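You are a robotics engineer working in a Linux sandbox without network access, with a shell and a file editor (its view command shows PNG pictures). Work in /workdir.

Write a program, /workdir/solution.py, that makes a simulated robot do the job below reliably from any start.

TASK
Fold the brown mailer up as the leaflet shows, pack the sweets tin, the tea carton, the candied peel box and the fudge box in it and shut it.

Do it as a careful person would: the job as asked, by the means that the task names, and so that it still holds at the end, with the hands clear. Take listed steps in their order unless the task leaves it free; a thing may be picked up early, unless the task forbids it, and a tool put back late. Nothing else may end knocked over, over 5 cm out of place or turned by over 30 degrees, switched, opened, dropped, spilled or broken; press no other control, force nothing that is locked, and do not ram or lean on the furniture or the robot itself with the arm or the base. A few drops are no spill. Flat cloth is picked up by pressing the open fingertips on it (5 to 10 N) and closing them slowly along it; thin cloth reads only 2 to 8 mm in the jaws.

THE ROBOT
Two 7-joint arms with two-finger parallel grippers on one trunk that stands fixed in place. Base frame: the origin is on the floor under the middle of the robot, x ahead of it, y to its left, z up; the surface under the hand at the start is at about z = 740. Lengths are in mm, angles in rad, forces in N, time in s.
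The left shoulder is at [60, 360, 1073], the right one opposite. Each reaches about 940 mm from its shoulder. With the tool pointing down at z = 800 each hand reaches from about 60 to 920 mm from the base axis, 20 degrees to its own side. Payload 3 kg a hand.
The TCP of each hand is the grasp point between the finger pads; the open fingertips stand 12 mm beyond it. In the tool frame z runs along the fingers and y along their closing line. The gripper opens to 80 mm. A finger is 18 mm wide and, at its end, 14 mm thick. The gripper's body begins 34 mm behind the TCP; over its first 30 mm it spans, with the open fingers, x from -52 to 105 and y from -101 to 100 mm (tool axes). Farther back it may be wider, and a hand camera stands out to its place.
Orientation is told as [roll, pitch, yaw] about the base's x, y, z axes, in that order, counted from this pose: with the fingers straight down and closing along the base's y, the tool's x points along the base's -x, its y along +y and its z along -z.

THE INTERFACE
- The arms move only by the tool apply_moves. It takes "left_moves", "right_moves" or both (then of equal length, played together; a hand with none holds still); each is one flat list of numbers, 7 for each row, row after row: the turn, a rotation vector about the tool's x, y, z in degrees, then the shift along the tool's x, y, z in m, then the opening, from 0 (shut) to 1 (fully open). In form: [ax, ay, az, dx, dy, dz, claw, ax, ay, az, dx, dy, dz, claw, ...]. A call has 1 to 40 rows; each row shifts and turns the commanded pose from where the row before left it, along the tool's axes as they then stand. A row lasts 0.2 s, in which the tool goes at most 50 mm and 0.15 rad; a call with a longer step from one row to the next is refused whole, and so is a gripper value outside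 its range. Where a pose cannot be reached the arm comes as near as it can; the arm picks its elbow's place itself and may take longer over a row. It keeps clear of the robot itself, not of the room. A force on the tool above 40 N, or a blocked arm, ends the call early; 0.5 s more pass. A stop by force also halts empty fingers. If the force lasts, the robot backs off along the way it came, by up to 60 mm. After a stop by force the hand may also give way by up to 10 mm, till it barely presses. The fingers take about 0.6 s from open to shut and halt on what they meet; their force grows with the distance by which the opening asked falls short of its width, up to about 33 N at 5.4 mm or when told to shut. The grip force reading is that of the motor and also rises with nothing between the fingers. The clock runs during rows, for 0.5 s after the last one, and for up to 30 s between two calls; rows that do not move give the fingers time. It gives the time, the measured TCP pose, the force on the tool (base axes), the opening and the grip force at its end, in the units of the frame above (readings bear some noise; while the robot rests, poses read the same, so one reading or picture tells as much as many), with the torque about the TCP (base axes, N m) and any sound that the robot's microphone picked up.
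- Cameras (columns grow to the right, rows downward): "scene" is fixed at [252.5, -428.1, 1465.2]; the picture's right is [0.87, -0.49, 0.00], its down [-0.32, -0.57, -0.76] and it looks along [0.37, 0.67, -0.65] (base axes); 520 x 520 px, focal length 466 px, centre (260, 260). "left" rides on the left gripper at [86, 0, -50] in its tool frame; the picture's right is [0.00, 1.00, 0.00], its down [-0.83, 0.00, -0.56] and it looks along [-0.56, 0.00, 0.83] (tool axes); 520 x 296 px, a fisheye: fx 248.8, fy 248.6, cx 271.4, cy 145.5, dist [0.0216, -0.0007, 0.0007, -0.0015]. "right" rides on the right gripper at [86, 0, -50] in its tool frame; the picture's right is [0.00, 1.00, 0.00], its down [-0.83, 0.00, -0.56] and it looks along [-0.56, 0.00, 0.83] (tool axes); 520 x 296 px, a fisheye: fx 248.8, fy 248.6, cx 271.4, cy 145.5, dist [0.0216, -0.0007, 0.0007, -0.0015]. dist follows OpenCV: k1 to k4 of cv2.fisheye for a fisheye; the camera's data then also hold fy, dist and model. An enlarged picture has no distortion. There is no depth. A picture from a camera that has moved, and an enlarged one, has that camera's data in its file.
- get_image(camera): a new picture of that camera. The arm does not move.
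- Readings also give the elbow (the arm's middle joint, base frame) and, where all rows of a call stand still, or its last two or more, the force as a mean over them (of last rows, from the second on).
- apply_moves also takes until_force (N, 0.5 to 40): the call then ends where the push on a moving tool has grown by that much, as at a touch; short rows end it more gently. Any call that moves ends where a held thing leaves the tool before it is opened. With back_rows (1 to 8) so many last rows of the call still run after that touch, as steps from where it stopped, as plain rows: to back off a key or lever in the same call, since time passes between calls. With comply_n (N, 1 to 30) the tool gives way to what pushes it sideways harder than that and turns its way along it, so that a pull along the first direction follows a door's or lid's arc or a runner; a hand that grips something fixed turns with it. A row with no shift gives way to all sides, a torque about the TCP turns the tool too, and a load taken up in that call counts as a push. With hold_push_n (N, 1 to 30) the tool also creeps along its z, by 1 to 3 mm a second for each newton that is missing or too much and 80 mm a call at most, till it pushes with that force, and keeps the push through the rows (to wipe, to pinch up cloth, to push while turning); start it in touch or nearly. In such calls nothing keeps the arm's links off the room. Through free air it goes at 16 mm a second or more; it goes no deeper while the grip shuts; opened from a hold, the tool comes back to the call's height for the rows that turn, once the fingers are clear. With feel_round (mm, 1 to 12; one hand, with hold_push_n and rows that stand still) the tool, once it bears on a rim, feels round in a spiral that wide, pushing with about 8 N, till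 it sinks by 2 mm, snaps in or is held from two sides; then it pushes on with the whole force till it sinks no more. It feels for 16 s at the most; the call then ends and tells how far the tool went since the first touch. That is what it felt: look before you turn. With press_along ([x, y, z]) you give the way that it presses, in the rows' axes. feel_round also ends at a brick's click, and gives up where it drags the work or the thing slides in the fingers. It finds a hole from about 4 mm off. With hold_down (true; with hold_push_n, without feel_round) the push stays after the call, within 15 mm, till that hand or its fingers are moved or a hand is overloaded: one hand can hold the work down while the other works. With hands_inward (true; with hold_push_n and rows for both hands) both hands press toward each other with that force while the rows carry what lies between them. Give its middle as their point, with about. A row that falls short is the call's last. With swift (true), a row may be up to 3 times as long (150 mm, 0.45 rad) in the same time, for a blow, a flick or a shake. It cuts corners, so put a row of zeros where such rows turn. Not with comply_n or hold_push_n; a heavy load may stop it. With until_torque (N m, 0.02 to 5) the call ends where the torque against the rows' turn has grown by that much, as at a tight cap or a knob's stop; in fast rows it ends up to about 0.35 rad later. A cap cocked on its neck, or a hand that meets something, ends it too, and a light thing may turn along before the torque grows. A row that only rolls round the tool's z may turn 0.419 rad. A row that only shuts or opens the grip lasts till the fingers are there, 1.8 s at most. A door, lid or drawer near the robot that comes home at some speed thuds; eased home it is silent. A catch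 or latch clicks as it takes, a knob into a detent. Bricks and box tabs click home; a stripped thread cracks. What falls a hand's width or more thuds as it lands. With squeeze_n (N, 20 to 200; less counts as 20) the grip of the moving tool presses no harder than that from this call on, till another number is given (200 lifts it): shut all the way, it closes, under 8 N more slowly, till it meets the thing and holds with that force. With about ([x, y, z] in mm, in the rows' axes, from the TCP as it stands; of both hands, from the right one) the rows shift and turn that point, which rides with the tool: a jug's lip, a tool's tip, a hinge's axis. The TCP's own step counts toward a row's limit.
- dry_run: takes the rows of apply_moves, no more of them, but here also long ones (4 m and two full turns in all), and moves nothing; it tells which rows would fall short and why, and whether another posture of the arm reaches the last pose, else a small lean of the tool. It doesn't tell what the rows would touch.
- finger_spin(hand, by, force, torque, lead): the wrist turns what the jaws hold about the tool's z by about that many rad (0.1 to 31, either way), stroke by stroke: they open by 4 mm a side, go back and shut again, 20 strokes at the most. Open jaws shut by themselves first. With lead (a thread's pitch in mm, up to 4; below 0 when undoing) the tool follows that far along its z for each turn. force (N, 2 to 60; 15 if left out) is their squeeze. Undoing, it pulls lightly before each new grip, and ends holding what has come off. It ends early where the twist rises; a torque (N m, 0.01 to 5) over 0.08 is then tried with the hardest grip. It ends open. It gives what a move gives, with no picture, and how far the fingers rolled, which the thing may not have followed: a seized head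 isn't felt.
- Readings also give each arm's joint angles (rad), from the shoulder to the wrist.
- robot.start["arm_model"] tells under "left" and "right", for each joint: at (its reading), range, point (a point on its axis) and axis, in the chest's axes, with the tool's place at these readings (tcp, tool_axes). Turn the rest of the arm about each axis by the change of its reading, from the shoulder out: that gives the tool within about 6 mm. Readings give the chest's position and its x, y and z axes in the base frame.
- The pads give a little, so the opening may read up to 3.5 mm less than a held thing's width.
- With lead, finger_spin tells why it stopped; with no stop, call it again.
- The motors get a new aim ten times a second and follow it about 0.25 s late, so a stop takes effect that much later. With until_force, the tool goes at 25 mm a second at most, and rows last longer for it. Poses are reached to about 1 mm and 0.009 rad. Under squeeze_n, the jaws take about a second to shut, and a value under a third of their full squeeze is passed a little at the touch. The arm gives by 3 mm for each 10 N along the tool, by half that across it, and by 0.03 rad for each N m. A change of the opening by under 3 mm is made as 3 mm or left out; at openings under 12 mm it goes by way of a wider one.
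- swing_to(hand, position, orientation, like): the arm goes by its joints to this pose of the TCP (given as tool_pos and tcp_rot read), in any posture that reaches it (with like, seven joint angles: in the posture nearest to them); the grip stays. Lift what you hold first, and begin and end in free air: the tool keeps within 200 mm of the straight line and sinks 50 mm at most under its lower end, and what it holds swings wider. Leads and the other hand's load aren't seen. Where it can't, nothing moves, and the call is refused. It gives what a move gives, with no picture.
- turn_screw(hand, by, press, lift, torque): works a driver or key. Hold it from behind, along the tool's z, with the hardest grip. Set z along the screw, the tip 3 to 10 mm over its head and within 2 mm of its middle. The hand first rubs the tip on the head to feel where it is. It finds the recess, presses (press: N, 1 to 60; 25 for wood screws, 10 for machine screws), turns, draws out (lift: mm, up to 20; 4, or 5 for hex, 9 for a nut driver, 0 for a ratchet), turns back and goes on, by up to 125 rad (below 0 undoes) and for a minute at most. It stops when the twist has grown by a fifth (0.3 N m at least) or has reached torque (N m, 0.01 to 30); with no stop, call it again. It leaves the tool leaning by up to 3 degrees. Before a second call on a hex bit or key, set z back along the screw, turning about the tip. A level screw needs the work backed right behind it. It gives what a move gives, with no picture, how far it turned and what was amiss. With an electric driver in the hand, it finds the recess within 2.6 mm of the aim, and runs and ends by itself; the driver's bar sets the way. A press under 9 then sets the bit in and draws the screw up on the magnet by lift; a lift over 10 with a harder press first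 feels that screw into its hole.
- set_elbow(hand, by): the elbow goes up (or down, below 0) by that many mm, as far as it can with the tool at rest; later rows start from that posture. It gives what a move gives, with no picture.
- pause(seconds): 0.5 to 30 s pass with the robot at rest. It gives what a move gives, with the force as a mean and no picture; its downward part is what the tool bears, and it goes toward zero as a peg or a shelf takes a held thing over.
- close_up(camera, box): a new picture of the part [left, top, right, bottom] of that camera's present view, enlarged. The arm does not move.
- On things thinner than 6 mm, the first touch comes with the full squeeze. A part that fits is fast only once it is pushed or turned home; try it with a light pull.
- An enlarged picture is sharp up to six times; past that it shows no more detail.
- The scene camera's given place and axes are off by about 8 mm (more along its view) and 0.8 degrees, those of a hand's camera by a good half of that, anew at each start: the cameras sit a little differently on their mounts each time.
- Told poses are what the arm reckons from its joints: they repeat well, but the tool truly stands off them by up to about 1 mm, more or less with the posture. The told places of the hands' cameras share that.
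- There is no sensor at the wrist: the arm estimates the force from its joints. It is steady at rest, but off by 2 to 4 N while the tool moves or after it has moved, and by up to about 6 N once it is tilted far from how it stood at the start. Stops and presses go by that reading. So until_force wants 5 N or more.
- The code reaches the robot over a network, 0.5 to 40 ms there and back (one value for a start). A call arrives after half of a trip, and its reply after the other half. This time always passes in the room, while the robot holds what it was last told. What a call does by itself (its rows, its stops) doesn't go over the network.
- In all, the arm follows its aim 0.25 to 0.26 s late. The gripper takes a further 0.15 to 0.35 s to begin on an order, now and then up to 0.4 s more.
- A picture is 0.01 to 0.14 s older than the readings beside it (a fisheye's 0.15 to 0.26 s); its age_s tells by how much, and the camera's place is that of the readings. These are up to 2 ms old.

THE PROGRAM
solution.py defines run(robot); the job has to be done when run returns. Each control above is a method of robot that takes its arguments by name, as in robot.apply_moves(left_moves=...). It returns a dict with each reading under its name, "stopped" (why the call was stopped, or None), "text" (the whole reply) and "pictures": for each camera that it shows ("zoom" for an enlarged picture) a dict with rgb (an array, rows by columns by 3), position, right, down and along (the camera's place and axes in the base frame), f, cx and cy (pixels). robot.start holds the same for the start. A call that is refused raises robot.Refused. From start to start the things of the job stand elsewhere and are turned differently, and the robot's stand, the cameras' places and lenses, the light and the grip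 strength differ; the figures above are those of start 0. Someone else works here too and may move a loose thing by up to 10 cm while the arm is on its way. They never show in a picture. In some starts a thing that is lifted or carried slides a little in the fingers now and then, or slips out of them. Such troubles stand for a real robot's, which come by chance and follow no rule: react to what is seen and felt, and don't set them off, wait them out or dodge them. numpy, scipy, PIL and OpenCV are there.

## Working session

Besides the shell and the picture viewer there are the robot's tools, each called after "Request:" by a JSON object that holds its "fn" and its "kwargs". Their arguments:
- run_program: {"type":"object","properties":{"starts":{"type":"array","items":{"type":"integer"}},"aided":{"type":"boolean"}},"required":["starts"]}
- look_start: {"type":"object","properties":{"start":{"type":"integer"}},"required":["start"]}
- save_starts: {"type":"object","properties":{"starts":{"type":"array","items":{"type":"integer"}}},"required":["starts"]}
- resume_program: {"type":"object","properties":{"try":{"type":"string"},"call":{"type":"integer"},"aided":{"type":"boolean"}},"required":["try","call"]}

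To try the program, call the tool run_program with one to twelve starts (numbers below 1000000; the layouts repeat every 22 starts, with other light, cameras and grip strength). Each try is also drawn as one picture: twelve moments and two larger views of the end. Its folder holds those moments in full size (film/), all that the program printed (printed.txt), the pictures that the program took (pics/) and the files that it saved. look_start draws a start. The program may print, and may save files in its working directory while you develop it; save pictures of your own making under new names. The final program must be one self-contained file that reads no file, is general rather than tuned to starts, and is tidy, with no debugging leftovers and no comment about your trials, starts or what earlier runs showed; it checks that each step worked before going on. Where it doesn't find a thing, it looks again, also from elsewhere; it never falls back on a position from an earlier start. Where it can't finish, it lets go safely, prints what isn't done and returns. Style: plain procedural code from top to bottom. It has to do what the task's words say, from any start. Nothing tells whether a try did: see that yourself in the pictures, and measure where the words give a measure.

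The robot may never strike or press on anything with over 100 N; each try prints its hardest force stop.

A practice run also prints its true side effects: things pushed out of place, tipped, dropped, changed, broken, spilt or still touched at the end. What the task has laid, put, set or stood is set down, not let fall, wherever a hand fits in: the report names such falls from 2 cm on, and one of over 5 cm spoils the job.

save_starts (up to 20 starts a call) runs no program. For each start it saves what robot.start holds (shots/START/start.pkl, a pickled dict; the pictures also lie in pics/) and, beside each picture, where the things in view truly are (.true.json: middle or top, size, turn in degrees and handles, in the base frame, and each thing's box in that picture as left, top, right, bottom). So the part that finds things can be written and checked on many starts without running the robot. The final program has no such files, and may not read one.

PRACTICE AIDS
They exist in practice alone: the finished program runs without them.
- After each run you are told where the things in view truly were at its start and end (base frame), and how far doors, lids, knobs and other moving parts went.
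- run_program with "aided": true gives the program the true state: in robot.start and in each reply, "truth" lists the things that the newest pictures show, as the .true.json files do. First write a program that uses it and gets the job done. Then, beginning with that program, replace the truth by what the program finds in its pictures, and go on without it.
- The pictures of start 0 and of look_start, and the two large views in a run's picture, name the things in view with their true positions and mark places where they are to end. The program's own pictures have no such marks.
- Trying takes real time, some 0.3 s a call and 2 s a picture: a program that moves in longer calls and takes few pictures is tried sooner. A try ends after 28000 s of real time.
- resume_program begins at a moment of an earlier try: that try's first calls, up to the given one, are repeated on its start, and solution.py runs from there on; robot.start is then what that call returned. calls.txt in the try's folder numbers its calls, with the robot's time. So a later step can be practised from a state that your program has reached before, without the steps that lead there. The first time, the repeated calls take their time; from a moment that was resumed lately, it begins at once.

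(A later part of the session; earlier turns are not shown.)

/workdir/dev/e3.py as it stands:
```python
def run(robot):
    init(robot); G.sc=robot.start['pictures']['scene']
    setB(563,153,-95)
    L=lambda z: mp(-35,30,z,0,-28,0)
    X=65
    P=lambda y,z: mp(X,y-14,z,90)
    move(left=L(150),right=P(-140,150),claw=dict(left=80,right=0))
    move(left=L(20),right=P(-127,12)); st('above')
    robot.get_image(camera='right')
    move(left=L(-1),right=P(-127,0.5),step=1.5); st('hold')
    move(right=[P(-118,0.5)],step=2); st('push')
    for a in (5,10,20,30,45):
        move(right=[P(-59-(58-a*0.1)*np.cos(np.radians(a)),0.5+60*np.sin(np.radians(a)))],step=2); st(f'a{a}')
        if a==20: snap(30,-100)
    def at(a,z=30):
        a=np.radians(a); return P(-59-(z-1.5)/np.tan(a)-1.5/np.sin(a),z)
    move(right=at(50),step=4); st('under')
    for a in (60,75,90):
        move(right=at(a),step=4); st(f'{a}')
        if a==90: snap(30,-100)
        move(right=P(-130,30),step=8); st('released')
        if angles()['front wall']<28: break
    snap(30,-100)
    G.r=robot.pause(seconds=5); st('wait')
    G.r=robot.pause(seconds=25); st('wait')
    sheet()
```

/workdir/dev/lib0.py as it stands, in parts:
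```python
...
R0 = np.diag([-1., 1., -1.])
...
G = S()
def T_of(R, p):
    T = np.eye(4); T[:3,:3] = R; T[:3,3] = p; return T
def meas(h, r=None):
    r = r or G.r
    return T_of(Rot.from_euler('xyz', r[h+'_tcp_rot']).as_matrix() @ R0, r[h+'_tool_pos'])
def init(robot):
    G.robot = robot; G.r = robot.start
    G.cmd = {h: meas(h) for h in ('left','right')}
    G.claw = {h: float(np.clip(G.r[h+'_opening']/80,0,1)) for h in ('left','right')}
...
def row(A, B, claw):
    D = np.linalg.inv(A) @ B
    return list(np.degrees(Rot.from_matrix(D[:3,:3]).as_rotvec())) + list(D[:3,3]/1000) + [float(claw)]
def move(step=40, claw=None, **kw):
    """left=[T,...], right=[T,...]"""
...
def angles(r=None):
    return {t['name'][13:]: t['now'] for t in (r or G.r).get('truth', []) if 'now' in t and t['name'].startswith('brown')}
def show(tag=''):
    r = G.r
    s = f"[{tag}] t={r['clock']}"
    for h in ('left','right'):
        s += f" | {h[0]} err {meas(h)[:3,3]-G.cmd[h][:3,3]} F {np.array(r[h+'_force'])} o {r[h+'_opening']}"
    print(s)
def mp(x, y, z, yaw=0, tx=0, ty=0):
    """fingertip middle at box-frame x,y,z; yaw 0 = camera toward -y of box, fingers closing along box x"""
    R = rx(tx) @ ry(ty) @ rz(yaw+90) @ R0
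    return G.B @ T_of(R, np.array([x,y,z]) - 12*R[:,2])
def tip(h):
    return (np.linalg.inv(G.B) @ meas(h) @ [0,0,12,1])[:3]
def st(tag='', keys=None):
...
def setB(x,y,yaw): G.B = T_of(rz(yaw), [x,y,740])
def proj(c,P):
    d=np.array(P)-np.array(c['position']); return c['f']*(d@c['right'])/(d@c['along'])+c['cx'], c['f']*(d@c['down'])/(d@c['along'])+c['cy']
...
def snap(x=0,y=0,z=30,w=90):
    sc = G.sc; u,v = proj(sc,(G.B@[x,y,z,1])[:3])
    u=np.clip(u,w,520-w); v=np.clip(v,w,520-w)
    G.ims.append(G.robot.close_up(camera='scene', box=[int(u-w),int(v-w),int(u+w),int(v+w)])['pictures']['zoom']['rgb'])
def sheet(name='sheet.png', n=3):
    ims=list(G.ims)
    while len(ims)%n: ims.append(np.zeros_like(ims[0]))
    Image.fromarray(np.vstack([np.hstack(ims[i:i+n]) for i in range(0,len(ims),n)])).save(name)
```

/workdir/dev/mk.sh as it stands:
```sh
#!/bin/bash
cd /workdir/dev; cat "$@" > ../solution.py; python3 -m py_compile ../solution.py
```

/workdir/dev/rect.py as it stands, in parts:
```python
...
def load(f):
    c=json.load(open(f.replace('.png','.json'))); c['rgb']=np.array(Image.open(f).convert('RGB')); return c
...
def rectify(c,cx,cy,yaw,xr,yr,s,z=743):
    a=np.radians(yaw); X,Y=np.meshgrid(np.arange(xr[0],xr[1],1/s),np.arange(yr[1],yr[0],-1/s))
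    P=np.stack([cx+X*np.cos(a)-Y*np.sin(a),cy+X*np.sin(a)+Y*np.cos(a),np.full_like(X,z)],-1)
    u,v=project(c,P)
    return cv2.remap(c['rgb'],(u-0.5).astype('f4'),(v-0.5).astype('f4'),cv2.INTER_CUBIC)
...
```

Request:
{"fn": "run_program", "kwargs": {"starts": [2], "aided": true}}

```text
start 2: the program ran to its end; ended at 53 s after 17 calls; force stops 0; side effects: gift box is still touched; picture: runs/009_start2/film.png
truly, at the start (base frame, mm): brown mailer middle [563.0, 153.0, 741.0], turned -95.0 degrees; sweets tin middle [544.0, 437.0, 750.0], turned -1.0 degrees; brown mailer inside top [567.0, 153.0, 743.0], turned -95.0 degrees; tea carton middle [644.0, 496.0, 750.0], turned 43.0 degrees; candied peel box middle [753.0, 469.0, 749.0], turned 83.0 degrees; fudge box middle [745.0, 365.0, 750.0], turned 179.0 degrees; brown mailer right wall top middle [549.0, -6.0, 741.0], turned to 0.0 degrees (shut 90.0, open 0.0); brown mailer right outer wall middle [552.0, 29.0, 741.0], turned to -0.0 degrees (shut 90.0, open 0.0); brown mailer right inner wall middle [546.0, -40.0, 741.0], turned to 0.0 degrees (shut 90.0, open 0.0); brown mailer right back ear middle [642.0, 30.0, 741.0], turned to 0.0 degrees (shut 90.0, open 0.0); brown mailer left inner wall middle [581.0, 347.0, 741.0], turned to 0.0 degrees (shut 90.0, open 0.0); brown mailer right front ear middle [464.0, 46.0, 741.0], turned to -0.0 degrees (shut 90.0, open 0.0); holder side middle [567.0, -185.0, 766.0], turned -90.0 degrees; brown mailer left wall top middle [578.0, 313.0, 741.0], turned to 0.0 degrees (shut 90.0, open 0.0); brown mailer left front ear middle [485.0, 277.0, 741.0], turned to -0.0 degrees (shut 90.0, open 0.0); brown mailer right lid wing middle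 [733.0, 32.0, 741.0], turned to 0.0 degrees (shut 90.0, open 0.0)
truly, at the end (base frame, mm): brown mailer middle [569.0, 153.0, 741.0], turned -94.0 degrees; sweets tin middle [544.0, 437.0, 750.0], turned -1.0 degrees; brown mailer inside top [573.0, 153.0, 743.0], turned -94.0 degrees; tea carton middle [644.0, 496.0, 750.0], turned 43.0 degrees; candied peel box middle [753.0, 469.0, 749.0], turned 83.0 degrees; fudge box middle [745.0, 365.0, 750.0], turned 179.0 degrees; brown mailer back wall middle [659.0, 146.0, 741.0], turned to 0.0 degrees (shut 90.0, open 0.0); brown mailer right front ear middle [472.0, 44.0, 750.0], turned to 0.0 degrees (shut 90.0, open 0.0); brown mailer front wall middle [480.0, 160.0, 750.0], turned to 15.5 degrees (shut 90.0, open 0.0); brown mailer left outer wall middle [579.0, 278.0, 742.0], turned to 0.4 degrees (shut 90.0, open 0.0); brown mailer left back ear middle [667.0, 262.0, 742.0], turned to 0.0 degrees (shut 90.0, open 0.0); brown mailer left wall top middle [581.0, 312.0, 742.0], turned to -0.0 degrees (shut 90.0, open 0.0); brown mailer left front ear middle [490.0, 276.0, 750.0], turned to -0.0 degrees (shut 90.0, open 0.0); brown mailer lid middle [748.0, 139.0, 742.0], turned to -0.0 degrees (shut 90.0, open 0.0); brown mailer right back ear middle [649.0, 30.0, 742.0], turned to 0.0 degrees (shut 90.0, open 0.0); brown mailer left lid wing middle [757.0, 244.0, 741.0], turned to 0.0 degrees (shut 90.0, open 0.0)
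truly, parts that move: brown mailer right wall top turns from 90 (shut) to 0 (open) degrees: 0 at the start, 0 to 0 on the way, -0 at the end; brown mailer right outer wall turns from 90 (shut) to 0 (open) degrees: -0 at the start, -0 to 0.1 on the way, 0 at the end; brown mailer right inner wall turns from 90 (shut) to 0 (open) degrees: 0 at the start, 0 to 0 on the way, 0 at the end; brown mailer right back ear turns from 90 (shut) to 0 (open) degrees: 0 at the start, 0 to 0 on the way, 0 at the end; brown mailer left inner wall turns from 90 (shut) to 0 (open) degrees: 0 at the start, 0 to 0 on the way, 0 at the end; brown mailer right front ear turns from 90 (shut) to 0 (open) degrees: -0 at the start, -0 to -0 on the way, 0 at the end; brown mailer left wall top turns from 90 (shut) to 0 (open) degrees: 0 at the start, 0 to 0 on the way, -0 at the end; brown mailer left front ear turns from 90 (shut) to 0 (open) degrees: -0 at the start, -0 to -0 on the way, -0 at the end
[above] t=4.4 |l [-35.3  30.5  19.9] F[-1.4  1.1  1.6] |r [  65.1 -141.    12.9] F[-0.   1.2 -0.1]  M[-0.  0.  1.] -95/0
[hold] t=7.8 |l [-34.8  31.1   7. ] F[-4.1 -9.2 20.9] |r [  65.2 -141.1    2.1] F[ 0.3  1.  -0.3]  M[-0.1  1.   1. ] -95/0
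[push] t=9.3 |l [-34.7  32.5   6.9] F[-1.2 -3.6 19.4] |r [  65.3 -133.4    1.7] F[ 1.8 -3.9  2. ]  M[-0.2  2.   1. ] -95/0
[a5] t=10.4 |l [-34.5  32.9   6.9] F[-0.3 -2.1 19. ] |r [  66.1 -132.     5.8] F[ 1.3 -4.2  0.2] fw=4 M[-0.2  2.   1. ] -95/0
[a10] t=11.6 |l [-34.5  33.    6.9] F[-0.3 -1.8 18.9] |r [  66.2 -131.6    9.7] F[ 1.4 -4.8 -1.3] fw=7 M[-0.3  3.   1. ] -95/0
[a20] t=13.3 |l [-34.7  33.7   7.7] F[-0.6  0.  19. ] |r [  66.2 -128.9   19.9] F[ 2.  -5.5 -1.3] bw=2 fw=12 M[-0.3  4.   3. ] -95/1
[a30] t=15.1 |l [-34.9  35.2   7.9] F[-1.2  3.  19.8] |r [  66.6 -124.7   28.8] F[ 1.9 -8.4 -2.2] bw=3 fw=17 M[0.6 5.1 4. ] -94/3
[a45] t=17.2 |l [-35.1  35.2   7. ] F[-1.1  4.1 17.3] |r [  66.2 -113.2   42.9] F[ 3.  -6.  -0.4] fw=41 M[-0.4  5.   1. ] -94/0
[under] t=18.7 |l [-35.4  35.4   7. ] F[-1.4  4.4 17. ] |r [ 65.3 -98.8  31.3] F[1.4 0.1 0.8] fw=16 M[-0.6  7.   1. ] -94/0
[60] t=19.7 |l [-35.4  35.3   7. ] F[-1.2  4.2 16.9] |r [ 65.4 -91.5  31.1] F[ 1.1 -0.4  0. ] fw=16 M[-0.6  7.   1. ] -94/0
[released] t=21.6 |l [-35.4  35.3   7. ] F[-1.2  4.3 16.9] |r [  65.3 -143.7   31. ] F[-1.  -0.1  2.2] fw=16 M[-0.5  6.   1. ] -94/0
[wait] t=27.2 |l [-35.3  35.3   7. ] F[-1.   3.7 17.3] |r [  65.4 -143.7   30.9] F[-1.  -0.2  2. ] fw=16 M[-0.5  6.   1. ] -94/0
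[wait] t=52.7 |l [-35.2  34.8   7.1] F[-1.   2.7 17.6] |r [  65.4 -143.7   30.9] F[-1.  -0.1  2. ] fw=16 M[-0.5  6.   1. ] -94/0
```

```bash
cd /workdir; cat > dev/top.py <<'EOF'
import sys,pickle; sys.path.insert(0,'dev')
from rect import *
ims=[]
for i in [0,1,2,3,6,7,9,11,12,13,16,18]:
    s=pickle.load(open(f'shots/{i}/start.pkl','rb'))
    c=s['pictures']['scene']
    xr=(-700,700); yr=(150,1150); sc=0.42
    im=rectify(c,0,0,-90,xr,yr,sc,740)
    for sy in (360,-360):
        cv2.circle(im,(int((-sy-xr[0])*sc),int((yr[1]-60)*sc)),int(790*sc),(255,0,0) if sy>0 else (0,0,255),1)
    for x in range(200,1150,100):
        for y in range(-700,700,100): cv2.circle(im,(int((-y-xr[0])*sc),int((yr[1]-x)*sc)),2 if (x==500 and y==0) else 1,(255,255,0),-1)
    cv2.putText(im,str(i),(5,20),0,0.7,(0,255,0),2)
    ims.append(im)
Image.fromarray(np.vstack([np.hstack(ims[i:i+3]) for i in range(0,12,3)])).save('pics/a.png')
EOF
python3 dev/top.py
```

```text
(no output)
```

View /workdir/pics/a.png

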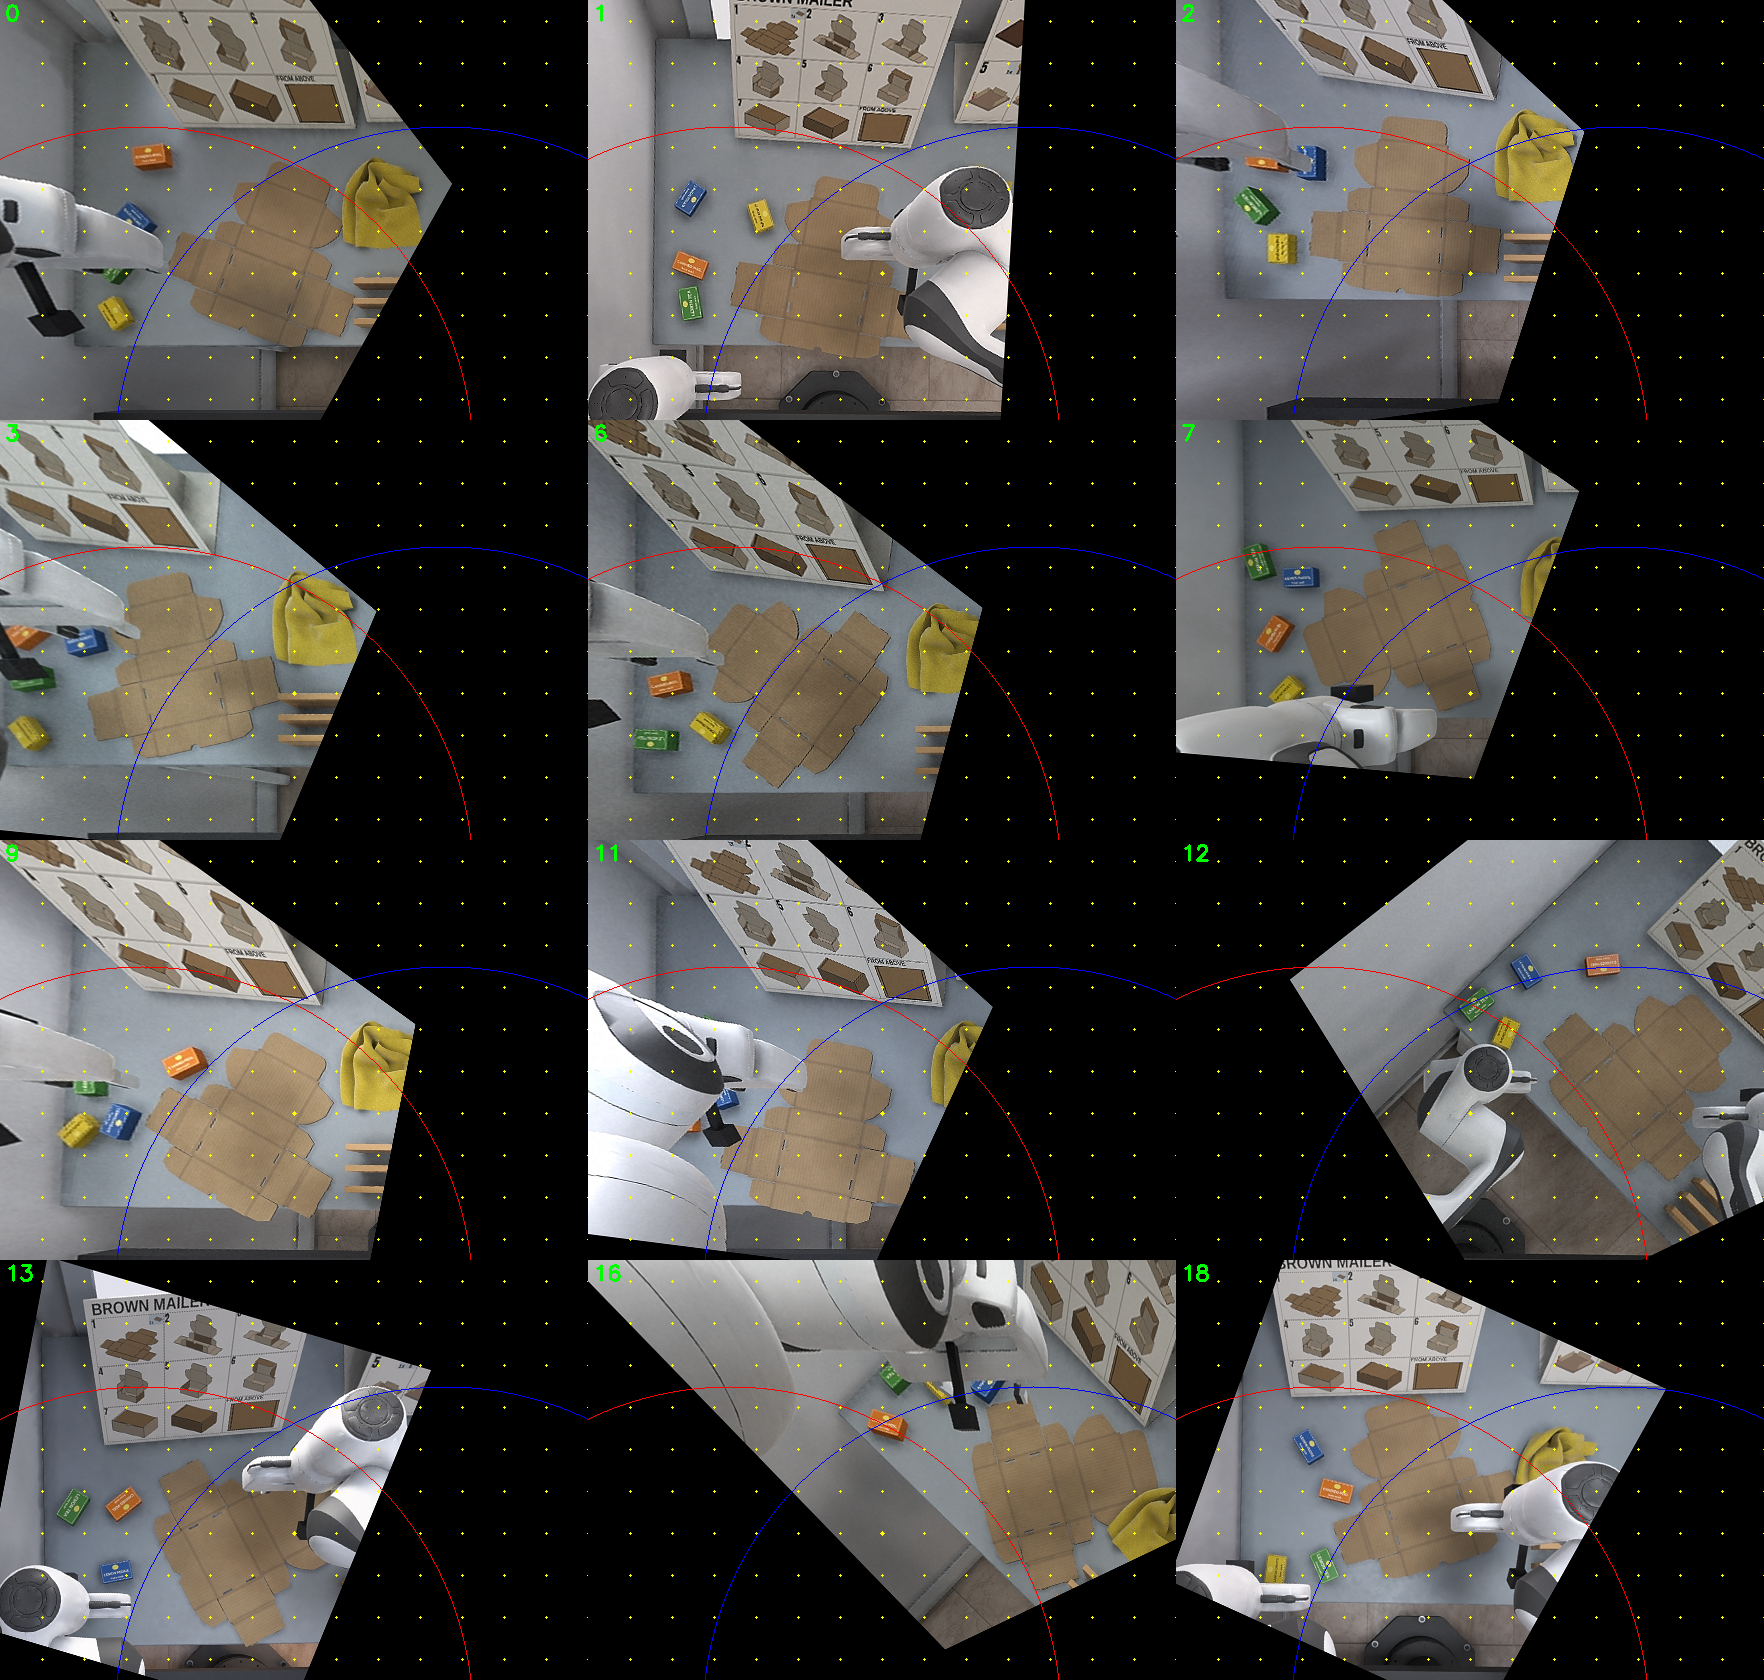

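```bash
cd /workdir/dev; cat > e2.py <<'EOF'
def run(robot):
    init(robot)
    sc = robot.start['pictures']['scene']
    move(right=T_of(R0,[300,-450,1000]))
    a=np.array(sc['along']); d=np.array(sc['down']); rr=np.array(sc['right'])
    p=np.array(sc['position'])+560*a
    print(p)
    for k,(x,o) in enumerate([(-a,40),(-rr,0),(a,0)]):
        R=np.stack([x,np.cross(d,x),d],1)
        move(left=[T_of(R,p)]*4, claw=o); show()
        for w,dz in ((110,-50),(44,-10)):
            u,v=proj(sc,p+R[:,2]*dz)
            z=robot.close_up(camera='scene', box=[int(u-w),int(v-w),int(u+w),int(v+w)])['pictures']['zoom']
            import cv2
            im=z['rgb'].copy(); T=meas('left')
            s=20 if w>50 else 10
            for i in range(-120,121,s):
                for j in range(-180 if w>50 else -60,41,s):
                    q=(T@([0,i,j,1] if k!=1 else [i,0,j,1]))[:3]; uu,vv=proj(z,q)
                    cv2.circle(im,(int(uu),int(vv)),3 if i==0 and j==0 else 1,(255,0,0),-1)
            G.ims.append(im)
    G.ims=G.ims[0::2]+G.ims[1::2]
    sheet()
EOF
./mk.sh lib0.py e2.py
```

```text
(no output)
```

Request:
{"fn": "run_program", "kwargs": {"starts": [2]}}

```text
start 2: the program ran to its end; ended at 15 s after 10 calls; force stops 0; side effects: none; picture: runs/010_start2/film.png
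truly, at the start (base frame, mm): brown mailer middle [563.0, 153.0, 741.0], turned -95.0 degrees; sweets tin middle [544.0, 437.0, 750.0], turned -1.0 degrees; brown mailer inside top [567.0, 153.0, 743.0], turned -95.0 degrees; tea carton middle [644.0, 496.0, 750.0], turned 43.0 degrees; candied peel box middle [753.0, 469.0, 749.0], turned 83.0 degrees; fudge box middle [745.0, 365.0, 750.0], turned 179.0 degrees; brown mailer right wall top middle [549.0, -6.0, 741.0], turned to 0.0 degrees (shut 90.0, open 0.0); brown mailer right outer wall middle [552.0, 29.0, 741.0], turned to -0.0 degrees (shut 90.0, open 0.0); brown mailer right inner wall middle [546.0, -40.0, 741.0], turned to 0.0 degrees (shut 90.0, open 0.0); brown mailer right back ear middle [642.0, 30.0, 741.0], turned to 0.0 degrees (shut 90.0, open 0.0); brown mailer left inner wall middle [581.0, 347.0, 741.0], turned to 0.0 degrees (shut 90.0, open 0.0); brown mailer right front ear middle [464.0, 46.0, 741.0], turned to -0.0 degrees (shut 90.0, open 0.0); holder side middle [567.0, -185.0, 766.0], turned -90.0 degrees; brown mailer left wall top middle [578.0, 313.0, 741.0], turned to 0.0 degrees (shut 90.0, open 0.0); brown mailer left front ear middle [485.0, 277.0, 741.0], turned to -0.0 degrees (shut 90.0, open 0.0); brown mailer right lid wing middle [733.0, 32.0, 741.0], turned to 0.0 degrees (shut 90.0, open 0.0)
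truly, at the end (base frame, mm): brown mailer middle [563.0, 153.0, 741.0], turned -95.0 degrees; sweets tin middle [544.0, 437.0, 750.0], turned -1.0 degrees; brown mailer inside top [567.0, 153.0, 743.0], turned -95.0 degrees; tea carton middle [644.0, 496.0, 750.0], turned 43.0 degrees; candied peel box middle [753.0, 469.0, 749.0], turned 83.0 degrees; fudge box middle [745.0, 365.0, 750.0], turned 179.0 degrees; brown mailer right wall top middle [549.0, -6.0, 741.0], turned to 0.0 degrees (shut 90.0, open 0.0); brown mailer right outer wall middle [552.0, 29.0, 741.0], turned to -0.0 degrees (shut 90.0, open 0.0); brown mailer right inner wall middle [546.0, -40.0, 741.0], turned to 0.0 degrees (shut 90.0, open 0.0); brown mailer right back ear middle [642.0, 30.0, 741.0], turned to 0.0 degrees (shut 90.0, open 0.0); brown mailer right front ear middle [464.0, 46.0, 741.0], turned to -0.0 degrees (shut 90.0, open 0.0); holder side middle [567.0, -185.0, 766.0], turned -90.0 degrees; holder side middle [521.0, -185.0, 766.0], turned -90.0 degrees; brown mailer back wall middle [654.0, 145.0, 741.0], turned to -0.0 degrees (shut 90.0, open 0.0); brown mailer right lid wing middle [733.0, 32.0, 741.0], turned to 0.0 degrees (shut 90.0, open 0.0); holder side middle [475.0, -185.0, 766.0], turned -90.0 degrees
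truly, parts that move: brown mailer right wall top turns from 90 (shut) to 0 (open) degrees: 0 at the start, 0 to 0 on the way, 0 at the end; brown mailer right outer wall turns from 90 (shut) to 0 (open) degrees: -0 at the start, -0 to -0 on the way, -0 at the end; brown mailer right inner wall turns from 90 (shut) to 0 (open) degrees: 0 at the start, 0 to 0 on the way, 0 at the end; brown mailer right back ear turns from 90 (shut) to 0 (open) degrees: 0 at the start, 0 to 0 on the way, 0 at the end; brown mailer left inner wall turns from 90 (shut) to 0 (open) degrees: 0 at the start, 0 to 0 on the way, 0 at the end; brown mailer right front ear turns from 90 (shut) to 0 (open) degrees: -0 at the start, -0 to -0 on the way, -0 at the end; brown mailer left wall top turns from 90 (shut) to 0 (open) degrees: 0 at the start, 0 to 0 on the way, 0 at the end; brown mailer left front ear turns from 90 (shut) to 0 (open) degrees: -0 at the start, -0 to -0 on the way, -0 at the end
[ 570.     3.6 1027. ]
[] t=7.2 | l err [ 0.3 -0.5 -0.3] F [-1.2  0.9 -0.4] o 40.0 | r err [-0.3 -0.2  0. ] F [ 1.1 -1.   0.6] o 80.0
[] t=10.9 | l err [ 0.4 -0.6 -0.1] F [-1.6  1.4 -0.1] o 0.0 | r err [-0.3 -0.3  0. ] F [ 1.2 -0.9  0.5] o 80.0
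[] t=14.5 | l err [ 0.2 -0.4 -0.4] F [-1.7  0.1  0.9] o 0.0 | r err [-0.3 -0.3  0. ] F [ 1.  -1.2  0.7] o 80.0
```

```bash
cd /workdir; cp $(ls -d runs/* | tail -1)/sheet.png pics/a.png
```

```text
(no output)
```

View /workdir/pics/a.png

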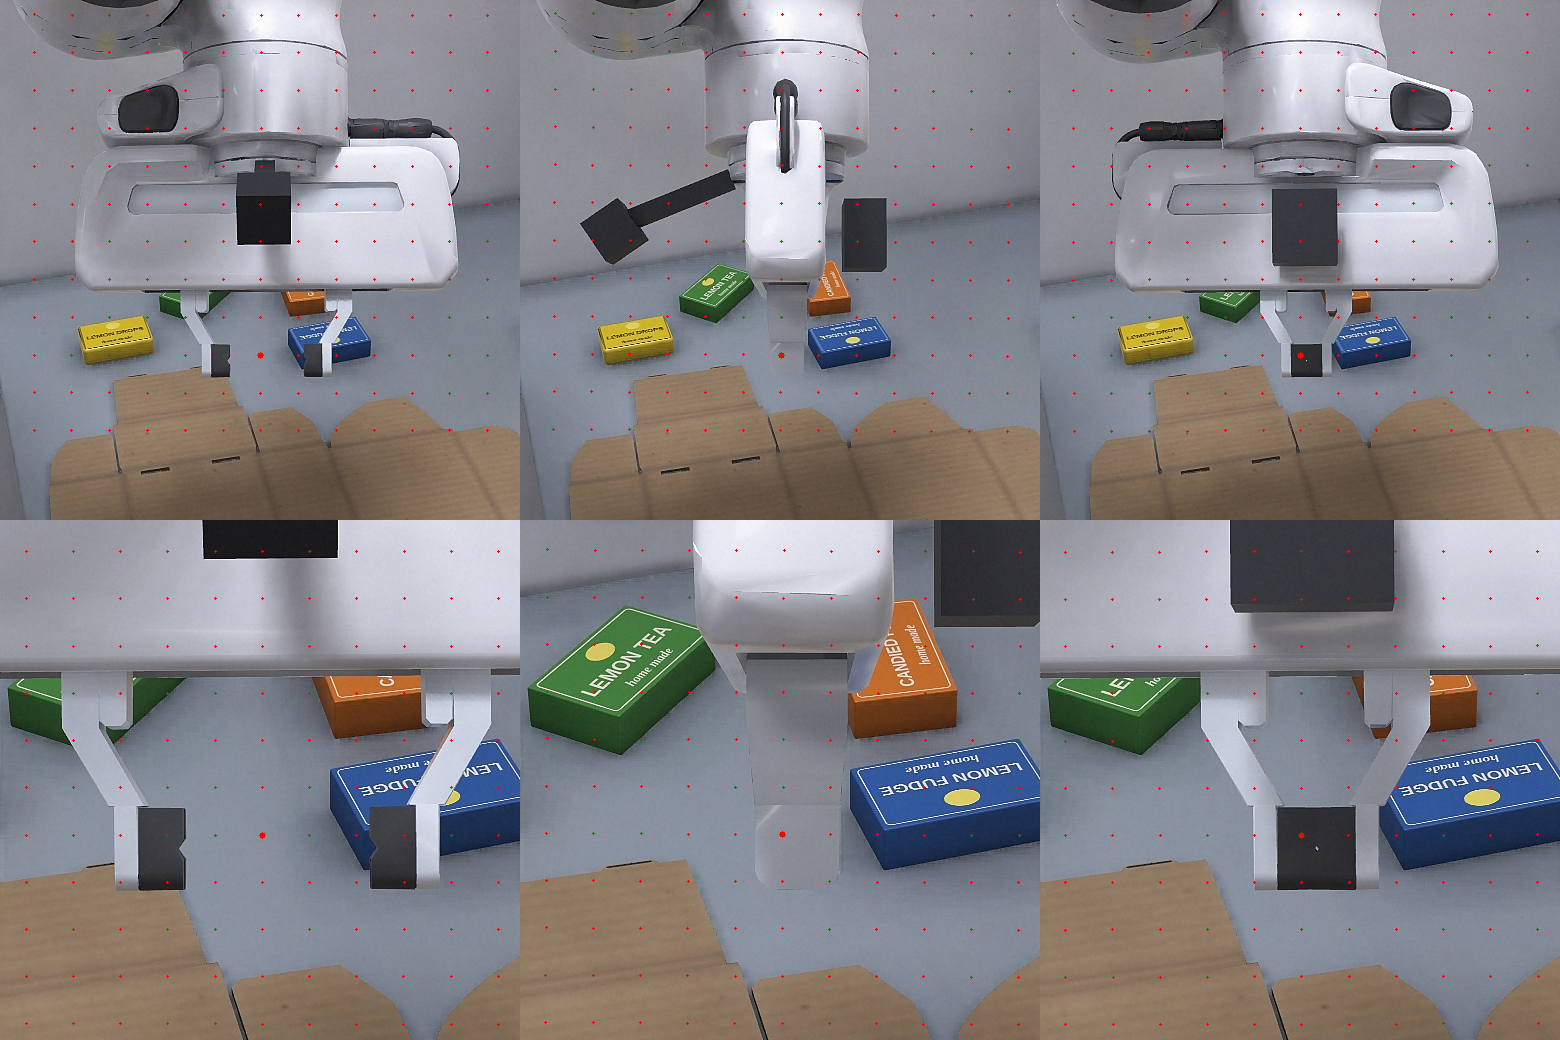

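```bash
cd /workdir/dev; cat > e4.py <<'EOF'
def run(robot):
    init(robot); G.sc=robot.start['pictures']['scene']
    setB(563,153,-95)
    t0=time.time()
    move(left=mp(-330,-60,200,-90),right=mp(190,-100,100,0),claw=dict(left=80,right=0))
    move(right=mp(0,0,60,0))
    out=[]
    for tx,ty in [(0,0),(10,0),(20,0),(35,0),(50,0),(0,0),(0,7),(0,14),(0,21),(0,-14),(-20,0)]:
        zz=3+9*abs(np.sin(np.radians(tx)))+14*abs(np.sin(np.radians(ty)))
        move(right=mp(0,0,zz+5,0,tx,ty))
        move(right=[mp(0,0,zz-4,0,tx,ty)],step=1.5)
        R=(np.linalg.inv(G.B)@meas('right'))[:3,:3]
        print(tx,ty,'box',round(zz-3,1),'meas',round(tip('right')[2]-3,1),np.round(np.degrees(np.arcsin(R[2,:2])),1),G.r['right_force'][2])
        move(right=mp(0,0,zz+10,0,tx,ty))
    print('real',time.time()-t0,G.r['clock'])
    move(right=[mp(0,0,12,0)]*3,claw=80)
    robot.get_image(camera='right')
    move(right=[mp(0,0,0,0)],step=2); st('press')
    move(right=[mp(-30,0,0,0)],step=5); st('drag')
    move(right=[mp(-30,0,0,5)],step=5); st('turn')
    move(right=[mp(-30,0,30,5)],step=5); st('up')
    move(right=[mp(-30,0,8,5)],step=5); st('down')
    move(right=[mp(-30,0,-5,5)],step=1,until_force=6); st('touch'); print(G.r['text'][:200])
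    move(right=[G.cmd['right']]*6,hold_push_n=20); st('push'); show()
    move(right=[G.cmd['right']]*3); st('still'); show()
    print('real',time.time()-t0,G.r['clock'])
EOF
./mk.sh lib0.py e4.py
```

```text
(no output)
```

Request:
{"fn": "run_program", "kwargs": {"starts": [2], "aided": true}}

```text
start 2: the program ran to its end; ended at 58 s after 45 calls; force stops 0; side effects: gift box is still touched; picture: runs/011_start2/film.png
truly, at the start (base frame, mm): brown mailer middle [563.0, 153.0, 741.0], turned -95.0 degrees; sweets tin middle [544.0, 437.0, 750.0], turned -1.0 degrees; brown mailer inside top [567.0, 153.0, 743.0], turned -95.0 degrees; tea carton middle [644.0, 496.0, 750.0], turned 43.0 degrees; candied peel box middle [753.0, 469.0, 749.0], turned 83.0 degrees; fudge box middle [745.0, 365.0, 750.0], turned 179.0 degrees; brown mailer right wall top middle [549.0, -6.0, 741.0], turned to 0.0 degrees (shut 90.0, open 0.0); brown mailer right outer wall middle [552.0, 29.0, 741.0], turned to -0.0 degrees (shut 90.0, open 0.0); brown mailer right inner wall middle [546.0, -40.0, 741.0], turned to 0.0 degrees (shut 90.0, open 0.0); brown mailer right back ear middle [642.0, 30.0, 741.0], turned to 0.0 degrees (shut 90.0, open 0.0); brown mailer left inner wall middle [581.0, 347.0, 741.0], turned to 0.0 degrees (shut 90.0, open 0.0); brown mailer right front ear middle [464.0, 46.0, 741.0], turned to -0.0 degrees (shut 90.0, open 0.0); holder side middle [567.0, -185.0, 766.0], turned -90.0 degrees; brown mailer left wall top middle [578.0, 313.0, 741.0], turned to 0.0 degrees (shut 90.0, open 0.0); brown mailer left front ear middle [485.0, 277.0, 741.0], turned to -0.0 degrees (shut 90.0, open 0.0); brown mailer right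 lid wing middle [733.0, 32.0, 741.0], turned to 0.0 degrees (shut 90.0, open 0.0)
truly, at the end (base frame, mm): brown mailer middle [567.0, 167.0, 741.0], turned -95.0 degrees; sweets tin middle [544.0, 437.0, 750.0], turned -1.0 degrees; brown mailer inside top [571.0, 167.0, 743.0], turned -95.0 degrees; tea carton middle [644.0, 496.0, 750.0], turned 43.0 degrees; candied peel box middle [753.0, 469.0, 749.0], turned 83.0 degrees; fudge box middle [745.0, 365.0, 750.0], turned 179.0 degrees; brown mailer front wall middle [477.0, 175.0, 742.0], turned to 0.1 degrees (shut 90.0, open 0.0); brown mailer back wall middle [657.0, 159.0, 741.0], turned to 0.0 degrees (shut 90.0, open 0.0); brown mailer left outer wall middle [578.0, 292.0, 742.0], turned to 0.1 degrees (shut 90.0, open 0.0); brown mailer left front ear middle [488.0, 291.0, 742.0], turned to 0.1 degrees (shut 90.0, open 0.0); brown mailer left back ear middle [666.0, 275.0, 742.0], turned to 0.0 degrees (shut 90.0, open 0.0); brown mailer right outer wall middle [556.0, 43.0, 742.0], turned to 0.0 degrees (shut 90.0, open 0.0); brown mailer left wall top middle [581.0, 327.0, 742.0], turned to 0.0 degrees (shut 90.0, open 0.0); brown mailer right front ear middle [468.0, 59.0, 742.0], turned to 0.0 degrees (shut 90.0, open 0.0); brown mailer right back ear middle [645.0, 44.0, 742.0], turned to 0.0 degrees (shut 90.0, open 0.0); brown mailer right wall top middle [553.0, 8.0, 742.0], turned to 0.0 degrees (shut 90.0, open 0.0)
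truly, parts that move: brown mailer right wall top turns from 90 (shut) to 0 (open) degrees: 0 at the start, 0 to 0 on the way, 0 at the end; brown mailer right outer wall turns from 90 (shut) to 0 (open) degrees: -0 at the start, -0 to -0 on the way, 0 at the end; brown mailer right inner wall turns from 90 (shut) to 0 (open) degrees: 0 at the start, 0 to 0 on the way, 0 at the end; brown mailer right back ear turns from 90 (shut) to 0 (open) degrees: 0 at the start, 0 to 0 on the way, 0 at the end; brown mailer left inner wall turns from 90 (shut) to 0 (open) degrees: 0 at the start, 0 to 0 on the way, -0 at the end; brown mailer right front ear turns from 90 (shut) to 0 (open) degrees: -0 at the start, -0 to -0 on the way, 0 at the end; brown mailer left wall top turns from 90 (shut) to 0 (open) degrees: 0 at the start, 0 to 0 on the way, 0 at the end; brown mailer left front ear turns from 90 (shut) to 0 (open) degrees: -0 at the start, -0 to 0.1 on the way, 0.1 at the end
0 0 box 0.0 meas 0.2 [-0.1  0.2] 9.4
10 0 box 1.6 meas 1.5 [-10.    0.4] 7.6
20 0 box 3.1 meas 2.9 [-20.   0.] 8.5
35 0 box 5.2 meas 5.0 [-34.9   0.3] 8.4
50 0 box 6.9 meas 22.0 [-44.7   0.6] 35.8
0 0 box 0.0 meas 0.1 [-0.1  0.1] 8.0
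0 7 box 1.7 meas 0.9 [0.1 6.9] 7.9
0 14 box 3.4 meas 2.7 [-0.2 13.9] 7.1
0 21 box 5.0 meas 4.3 [-0.1 20.9] 6.9
0 -14 box 3.4 meas 2.6 [  0.1 -13.9] 7.4
-20 0 box 3.1 meas 3.0 [19.5  0.1] 7.1
real 85.14326739311218 44.2
[press] t=47.5 |l [-329.7  -59.8  199.7] F[-0.1 -0.2  0.4] |r [-0.6  0.4  3.2] F[-0.1 -1.9  7.9]  M[-3.2  1.7  1. ] -95/0
[drag] t=49.2 |l [-329.7  -59.8  199.8] F[ 0.1 -0.6  0.3] |r [-30.2   0.2   3.2] F[ 3.6 -1.2  8. ]  M[-13.2   1.9   1. ] -96/0
[turn] t=50.0 |l [-329.7  -59.8  199.7] F[ 0.  -0.4  0.4] |r [-31.4   0.    3.1] F[-1.6  0.2  6.7]  M[-14.2   1.8   1. ] -95/0
[up] t=51.7 |l [-329.7  -59.6  199.6] F[ 0.1 -0.6  0.4] |r [-29.7  -0.1  29.2] F[-1.3 -0.1 -0.3]  M[-13.2   1.9   2. ] -95/0
[down] t=53.2 |l [-329.7  -59.7  199.7] F[ 0.1 -0.6  0.3] |r [-29.7   0.1   7.1] F[ 1.2 -0.7  0.9]  M[-13.2   1.9   2. ] -95/0
STOPPED stopped in row 7 (right hand): the force on the tool changed by as much as was asked; the commanded pose now lies on the row's line, as far along as the tool got
[touch] t=55.2 |l [-329.7  -59.6  199.7] F[-0.2 -0.5  0.3] |r [-30.2   0.    3.1] F[ 0.3 -0.6  0.2]  M[-13.2   1.9   1. ] -95/0
clock: 55.2
left_tool_pos: [532.4, 486.6, 951.7]
left_tcp_rot: [0.0, 0.002, -1.66]
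left_force: [-0.5, 0.2, 0.3]
left_ft_torque: [-0.03, 0.15, 0.02]
left_opening: 80.0
left_gripper_force: 0.0
left_join
[push] t=56.9 |l [-329.5  -59.9  200. ] F[-0.1 -0.2  0.2] |r [-31.7   0.8   3.1] F[ 4.7 -3.5 19.8]  M[-14.3   2.8   1. ] -95/0
[] t=56.9 | l err [ 0.  -0.6  0. ] F [-0.2  0.1  0.2] o 80.0 | r err [0.9 1.4 0. ] F [-3.9 -4.4 19.8] o 80.0
[still] t=58.1 |l [-329.5  -59.9  200. ] F[ 0.  -0.2  0.4] |r [-31.7   0.8   3.1] F[ 4.6 -3.4 19.8]  M[-14.3   2.8   1. ] -95/0
[] t=58.1 | l err [ 0.  -0.6  0. ] F [-0.2  0.   0.4] o 80.0 | r err [0.9 1.4 0. ] F [-3.8 -4.3 19.8] o 80.0
real 117.47779107093811 58.1
```

```bash
cd /workdir/dev; cat >> lib0.py <<'EOF'
def cs(a): return np.cos(np.radians(a)), np.sin(np.radians(a))
def dry(**paths):
    args={}
    for h,p in paths.items():
        seq=[G.cmd[h]]+(p if isinstance(p,list) else [p])
        args[h+'_moves']=[float(v) for j in range(len(seq)-1) for v in row(seq[j],seq[j+1],G.claw[h])]
    return G.robot.dry_run(**args)
EOF
cat > e5.py <<'EOF'
def run(robot):
    init(robot); G.sc=robot.start['pictures']['scene']
    setB(563,153,-95)
    L=lambda z: mp(-25,15,z,-180,-20,0)
    X=40
    P=lambda y,z,x=X,ty=0: mp(x,y-9,z,0,0,ty)
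    move(left=[mp(-200,-50,200,-90),L(150)],right=[P(-140,200),P(-140,150)],claw=dict(left=80,right=0))
    move(left=L(14),right=P(-127,12)); st('above')
    robot.get_image(camera='right')
    move(left=L(-3),right=P(-127,0.2),step=2); st('hold')
    move(right=[P(-112,0.2)],step=1.5,until_force=5); st('edge')
    y0=tip('right')[1]+9
    def arc(a): c,s=cs(a); return P(y0+61.5-57*c,0.2+57*s)
    move(right=[arc(0)],step=2); st('pre')
    for a in (10,20,30,45):
        move(right=[arc(a-5),arc(a)],step=3); st(f'a{a}')
    move(right=[P(y0,45)],step=6); st('rel')
    a0=angles()['front wall']
    move(right=[P(y0,4,65)],step=15); st('down')
    def arc2(a): c,s=cs(a); return P(y0+61.5-61.5*c-1.5*s,4+(a-20)/45*36,65,5)
    move(right=[arc2(a) for a in (20,30,40,50,65)],step=4); st('65')
    def at(a,z=40):
        c,s=cs(a); return P(y0+61.5-(z-1.5)*c/s-1.5/s,z,65,5)
    for a in (90,105,118):
        r=dry(right=at(a)); print(r['text'][:300], r.keys())
        move(right=at(a),step=5); st(f'{a}')
        if a==118: snap(30,-60)
        move(right=at(55),step=10); st('released')
    snap(30,-60)
    sheet()
EOF
./mk.sh lib0.py e5.py
```

```text
(no output)
```

Request:
{"fn": "run_program", "kwargs": {"starts": [2], "aided": true}}

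```text
start 2: the program ran to its end; ended at 31 s after 24 calls; force stops 7, the hardest at 52 N; side effects: none; picture: runs/012_start2/film.png
truly, at the start (base frame, mm): brown mailer middle [563.0, 153.0, 741.0], turned -95.0 degrees; sweets tin middle [544.0, 437.0, 750.0], turned -1.0 degrees; brown mailer inside top [567.0, 153.0, 743.0], turned -95.0 degrees; tea carton middle [644.0, 496.0, 750.0], turned 43.0 degrees; candied peel box middle [753.0, 469.0, 749.0], turned 83.0 degrees; fudge box middle [745.0, 365.0, 750.0], turned 179.0 degrees; brown mailer right wall top middle [549.0, -6.0, 741.0], turned to 0.0 degrees (shut 90.0, open 0.0); brown mailer right outer wall middle [552.0, 29.0, 741.0], turned to -0.0 degrees (shut 90.0, open 0.0); brown mailer right inner wall middle [546.0, -40.0, 741.0], turned to 0.0 degrees (shut 90.0, open 0.0); brown mailer right back ear middle [642.0, 30.0, 741.0], turned to 0.0 degrees (shut 90.0, open 0.0); brown mailer left inner wall middle [581.0, 347.0, 741.0], turned to 0.0 degrees (shut 90.0, open 0.0); brown mailer right front ear middle [464.0, 46.0, 741.0], turned to -0.0 degrees (shut 90.0, open 0.0); holder side middle [567.0, -185.0, 766.0], turned -90.0 degrees; brown mailer left wall top middle [578.0, 313.0, 741.0], turned to 0.0 degrees (shut 90.0, open 0.0); brown mailer left front ear middle [485.0, 277.0, 741.0], turned to -0.0 degrees (shut 90.0, open 0.0); brown mailer right lid wing middle [733.0, 32.0, 741.0], turned to 0.0 degrees (shut 90.0, open 0.0)
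truly, at the end (base frame, mm): brown mailer middle [569.0, 152.0, 741.0], turned -94.0 degrees; sweets tin middle [544.0, 437.0, 750.0], turned -1.0 degrees; brown mailer inside top [573.0, 152.0, 743.0], turned -94.0 degrees; tea carton middle [644.0, 496.0, 750.0], turned 43.0 degrees; candied peel box middle [753.0, 469.0, 749.0], turned 83.0 degrees; fudge box middle [745.0, 365.0, 750.0], turned 179.0 degrees; brown mailer right front ear middle [472.0, 43.0, 742.0], turned to 0.0 degrees (shut 90.0, open 0.0); brown mailer back wall middle [659.0, 146.0, 741.0], turned to -0.0 degrees (shut 90.0, open 0.0); brown mailer front wall middle [479.0, 159.0, 742.0], turned to 0.7 degrees (shut 90.0, open 0.0); brown mailer left outer wall middle [578.0, 277.0, 742.0], turned to 0.0 degrees (shut 90.0, open 0.0); brown mailer left back ear middle [666.0, 262.0, 742.0], turned to 0.0 degrees (shut 90.0, open 0.0); brown mailer left wall top middle [581.0, 312.0, 742.0], turned to -0.0 degrees (shut 90.0, open 0.0); brown mailer left front ear middle [489.0, 275.0, 742.0], turned to 0.0 degrees (shut 90.0, open 0.0); brown mailer right outer wall middle [560.0, 27.0, 742.0], turned to 0.0 degrees (shut 90.0, open 0.0); brown mailer right back ear middle [649.0, 30.0, 742.0], turned to 0.0 degrees (shut 90.0, open 0.0); brown mailer lid middle [748.0, 139.0, 741.0], turned to 0.0 degrees (shut 90.0, open 0.0)
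truly, parts that move: brown mailer right wall top turns from 90 (shut) to 0 (open) degrees: 0 at the start, 0 to 0 on the way, 0 at the end; brown mailer right outer wall turns from 90 (shut) to 0 (open) degrees: -0 at the start, -0 to -0 on the way, 0 at the end; brown mailer right inner wall turns from 90 (shut) to 0 (open) degrees: 0 at the start, 0 to 0 on the way, 0 at the end; brown mailer right back ear turns from 90 (shut) to 0 (open) degrees: 0 at the start, 0 to 0 on the way, 0 at the end; brown mailer left inner wall turns from 90 (shut) to 0 (open) degrees: 0 at the start, 0 to 0 on the way, 0 at the end; brown mailer right front ear turns from 90 (shut) to 0 (open) degrees: -0 at the start, -0 to -0 on the way, 0 at the end; brown mailer left wall top turns from 90 (shut) to 0 (open) degrees: 0 at the start, 0 to 0 on the way, -0 at the end; brown mailer left front ear turns from 90 (shut) to 0 (open) degrees: -0 at the start, -0 to -0 on the way, 0 at the end
 base axes) dict_keys(['stopped', 'text', 'right hand would fall short', 'truth', 'pictures'])
STOPPED stopped in row 7 (right hand): the force on the tool passed its limit at 45 N (the readings are from after the stop); the commanded pose is now the measured one
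[90] t=23.6 |l [-24.5  15.9   6.7] F[0.5 0.5 0.6] |r [  63.6 -142.8  -12.3] F[ 0.7 -0.6 -1.2] fw=1 M[0.5 6.1 1. ] -94/0
STOPPED stopped in row 5 (right hand): the force on the tool passed its limit at 50 N (the readings are from after the stop); the commanded pose is now the measured one
[released] t=24.9 |l [-24.2  15.9   6.8] F[0.6 0.1 0.1] |r [  65.5 -142.5   -6.5] F[-0.4 -2.7  0.7] fw=1 M[0.5 6.1 1. ] -94/0
right hand would fall short: row 1 (row 1: the arm would meet the other arm; short by 43.0 mm and 0.035 rad; no clear posture reaches the last pose from here; it does with the tool turned by [0.262, -0.017, 0.0] rad about the base axes) dict_keys(['stopped', 'text', 'right hand would fall short', 'truth', 'pictures'])
STOPPED stopped in row 7 (right hand): the force on the tool passed its limit at 45 N (the readings are from after the stop); the commanded pose is now the measured one
[105] t=26.7 |l [-24.2  16.2   6.7] F[ 0.6 -0.4 -0.1] |r [  65.9 -142.4   -6.4] F[ 1.  -2.2 -1.8] fw=1 M[0.5 6.1 2. ] -94/0
STOPPED stopped in row 4 (right hand): the force on the tool passed its limit at 52 N (the readings are from after the stop); the commanded pose is now the measured one
[released] t=28.0 |l [-24.   16.1   7.1] F[-0.7 -1.3  0.8] |r [  67.7 -142.2   -4.9] F[ 0.7 -3.1 -0.5] fw=1 M[0.5 6.1 1. ] -94/0
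right hand would fall short: row 1 (row 1: the arm would meet the other arm; short by 61.0 mm and 0.07 rad; no clear posture reaches the last pose from here; it does with the tool turned by [0.262, -0.017, 0.0] rad about the base axes) dict_keys(['stopped', 'text', 'right hand would fall short', 'truth', 'pictures'])
STOPPED stopped in row 6 (right hand): the force on the tool passed its limit at 46 N (the readings are from after the stop); the commanded pose is now the measured one
[118] t=29.7 |l [-24.1  16.3   6.9] F[-0.3 -0.5  1.2] |r [  68.  -142.2   -4.7] F[ 0.9 -2.1 -0.9] fw=1 M[0.5 6.1 1. ] -94/0
STOPPED stopped in row 4 (right hand): the force on the tool passed its limit at 49 N (the readings are from after the stop); the commanded pose is now the measured one
[released] t=31.1 |l [-24.2  16.2   6.9] F[-0.8 -0.5  0.9] |r [  68.6 -142.    -2.8] F[ 0.8 -2.6 -1.6] fw=1 M[0.5 6.1 1. ] -94/0
```

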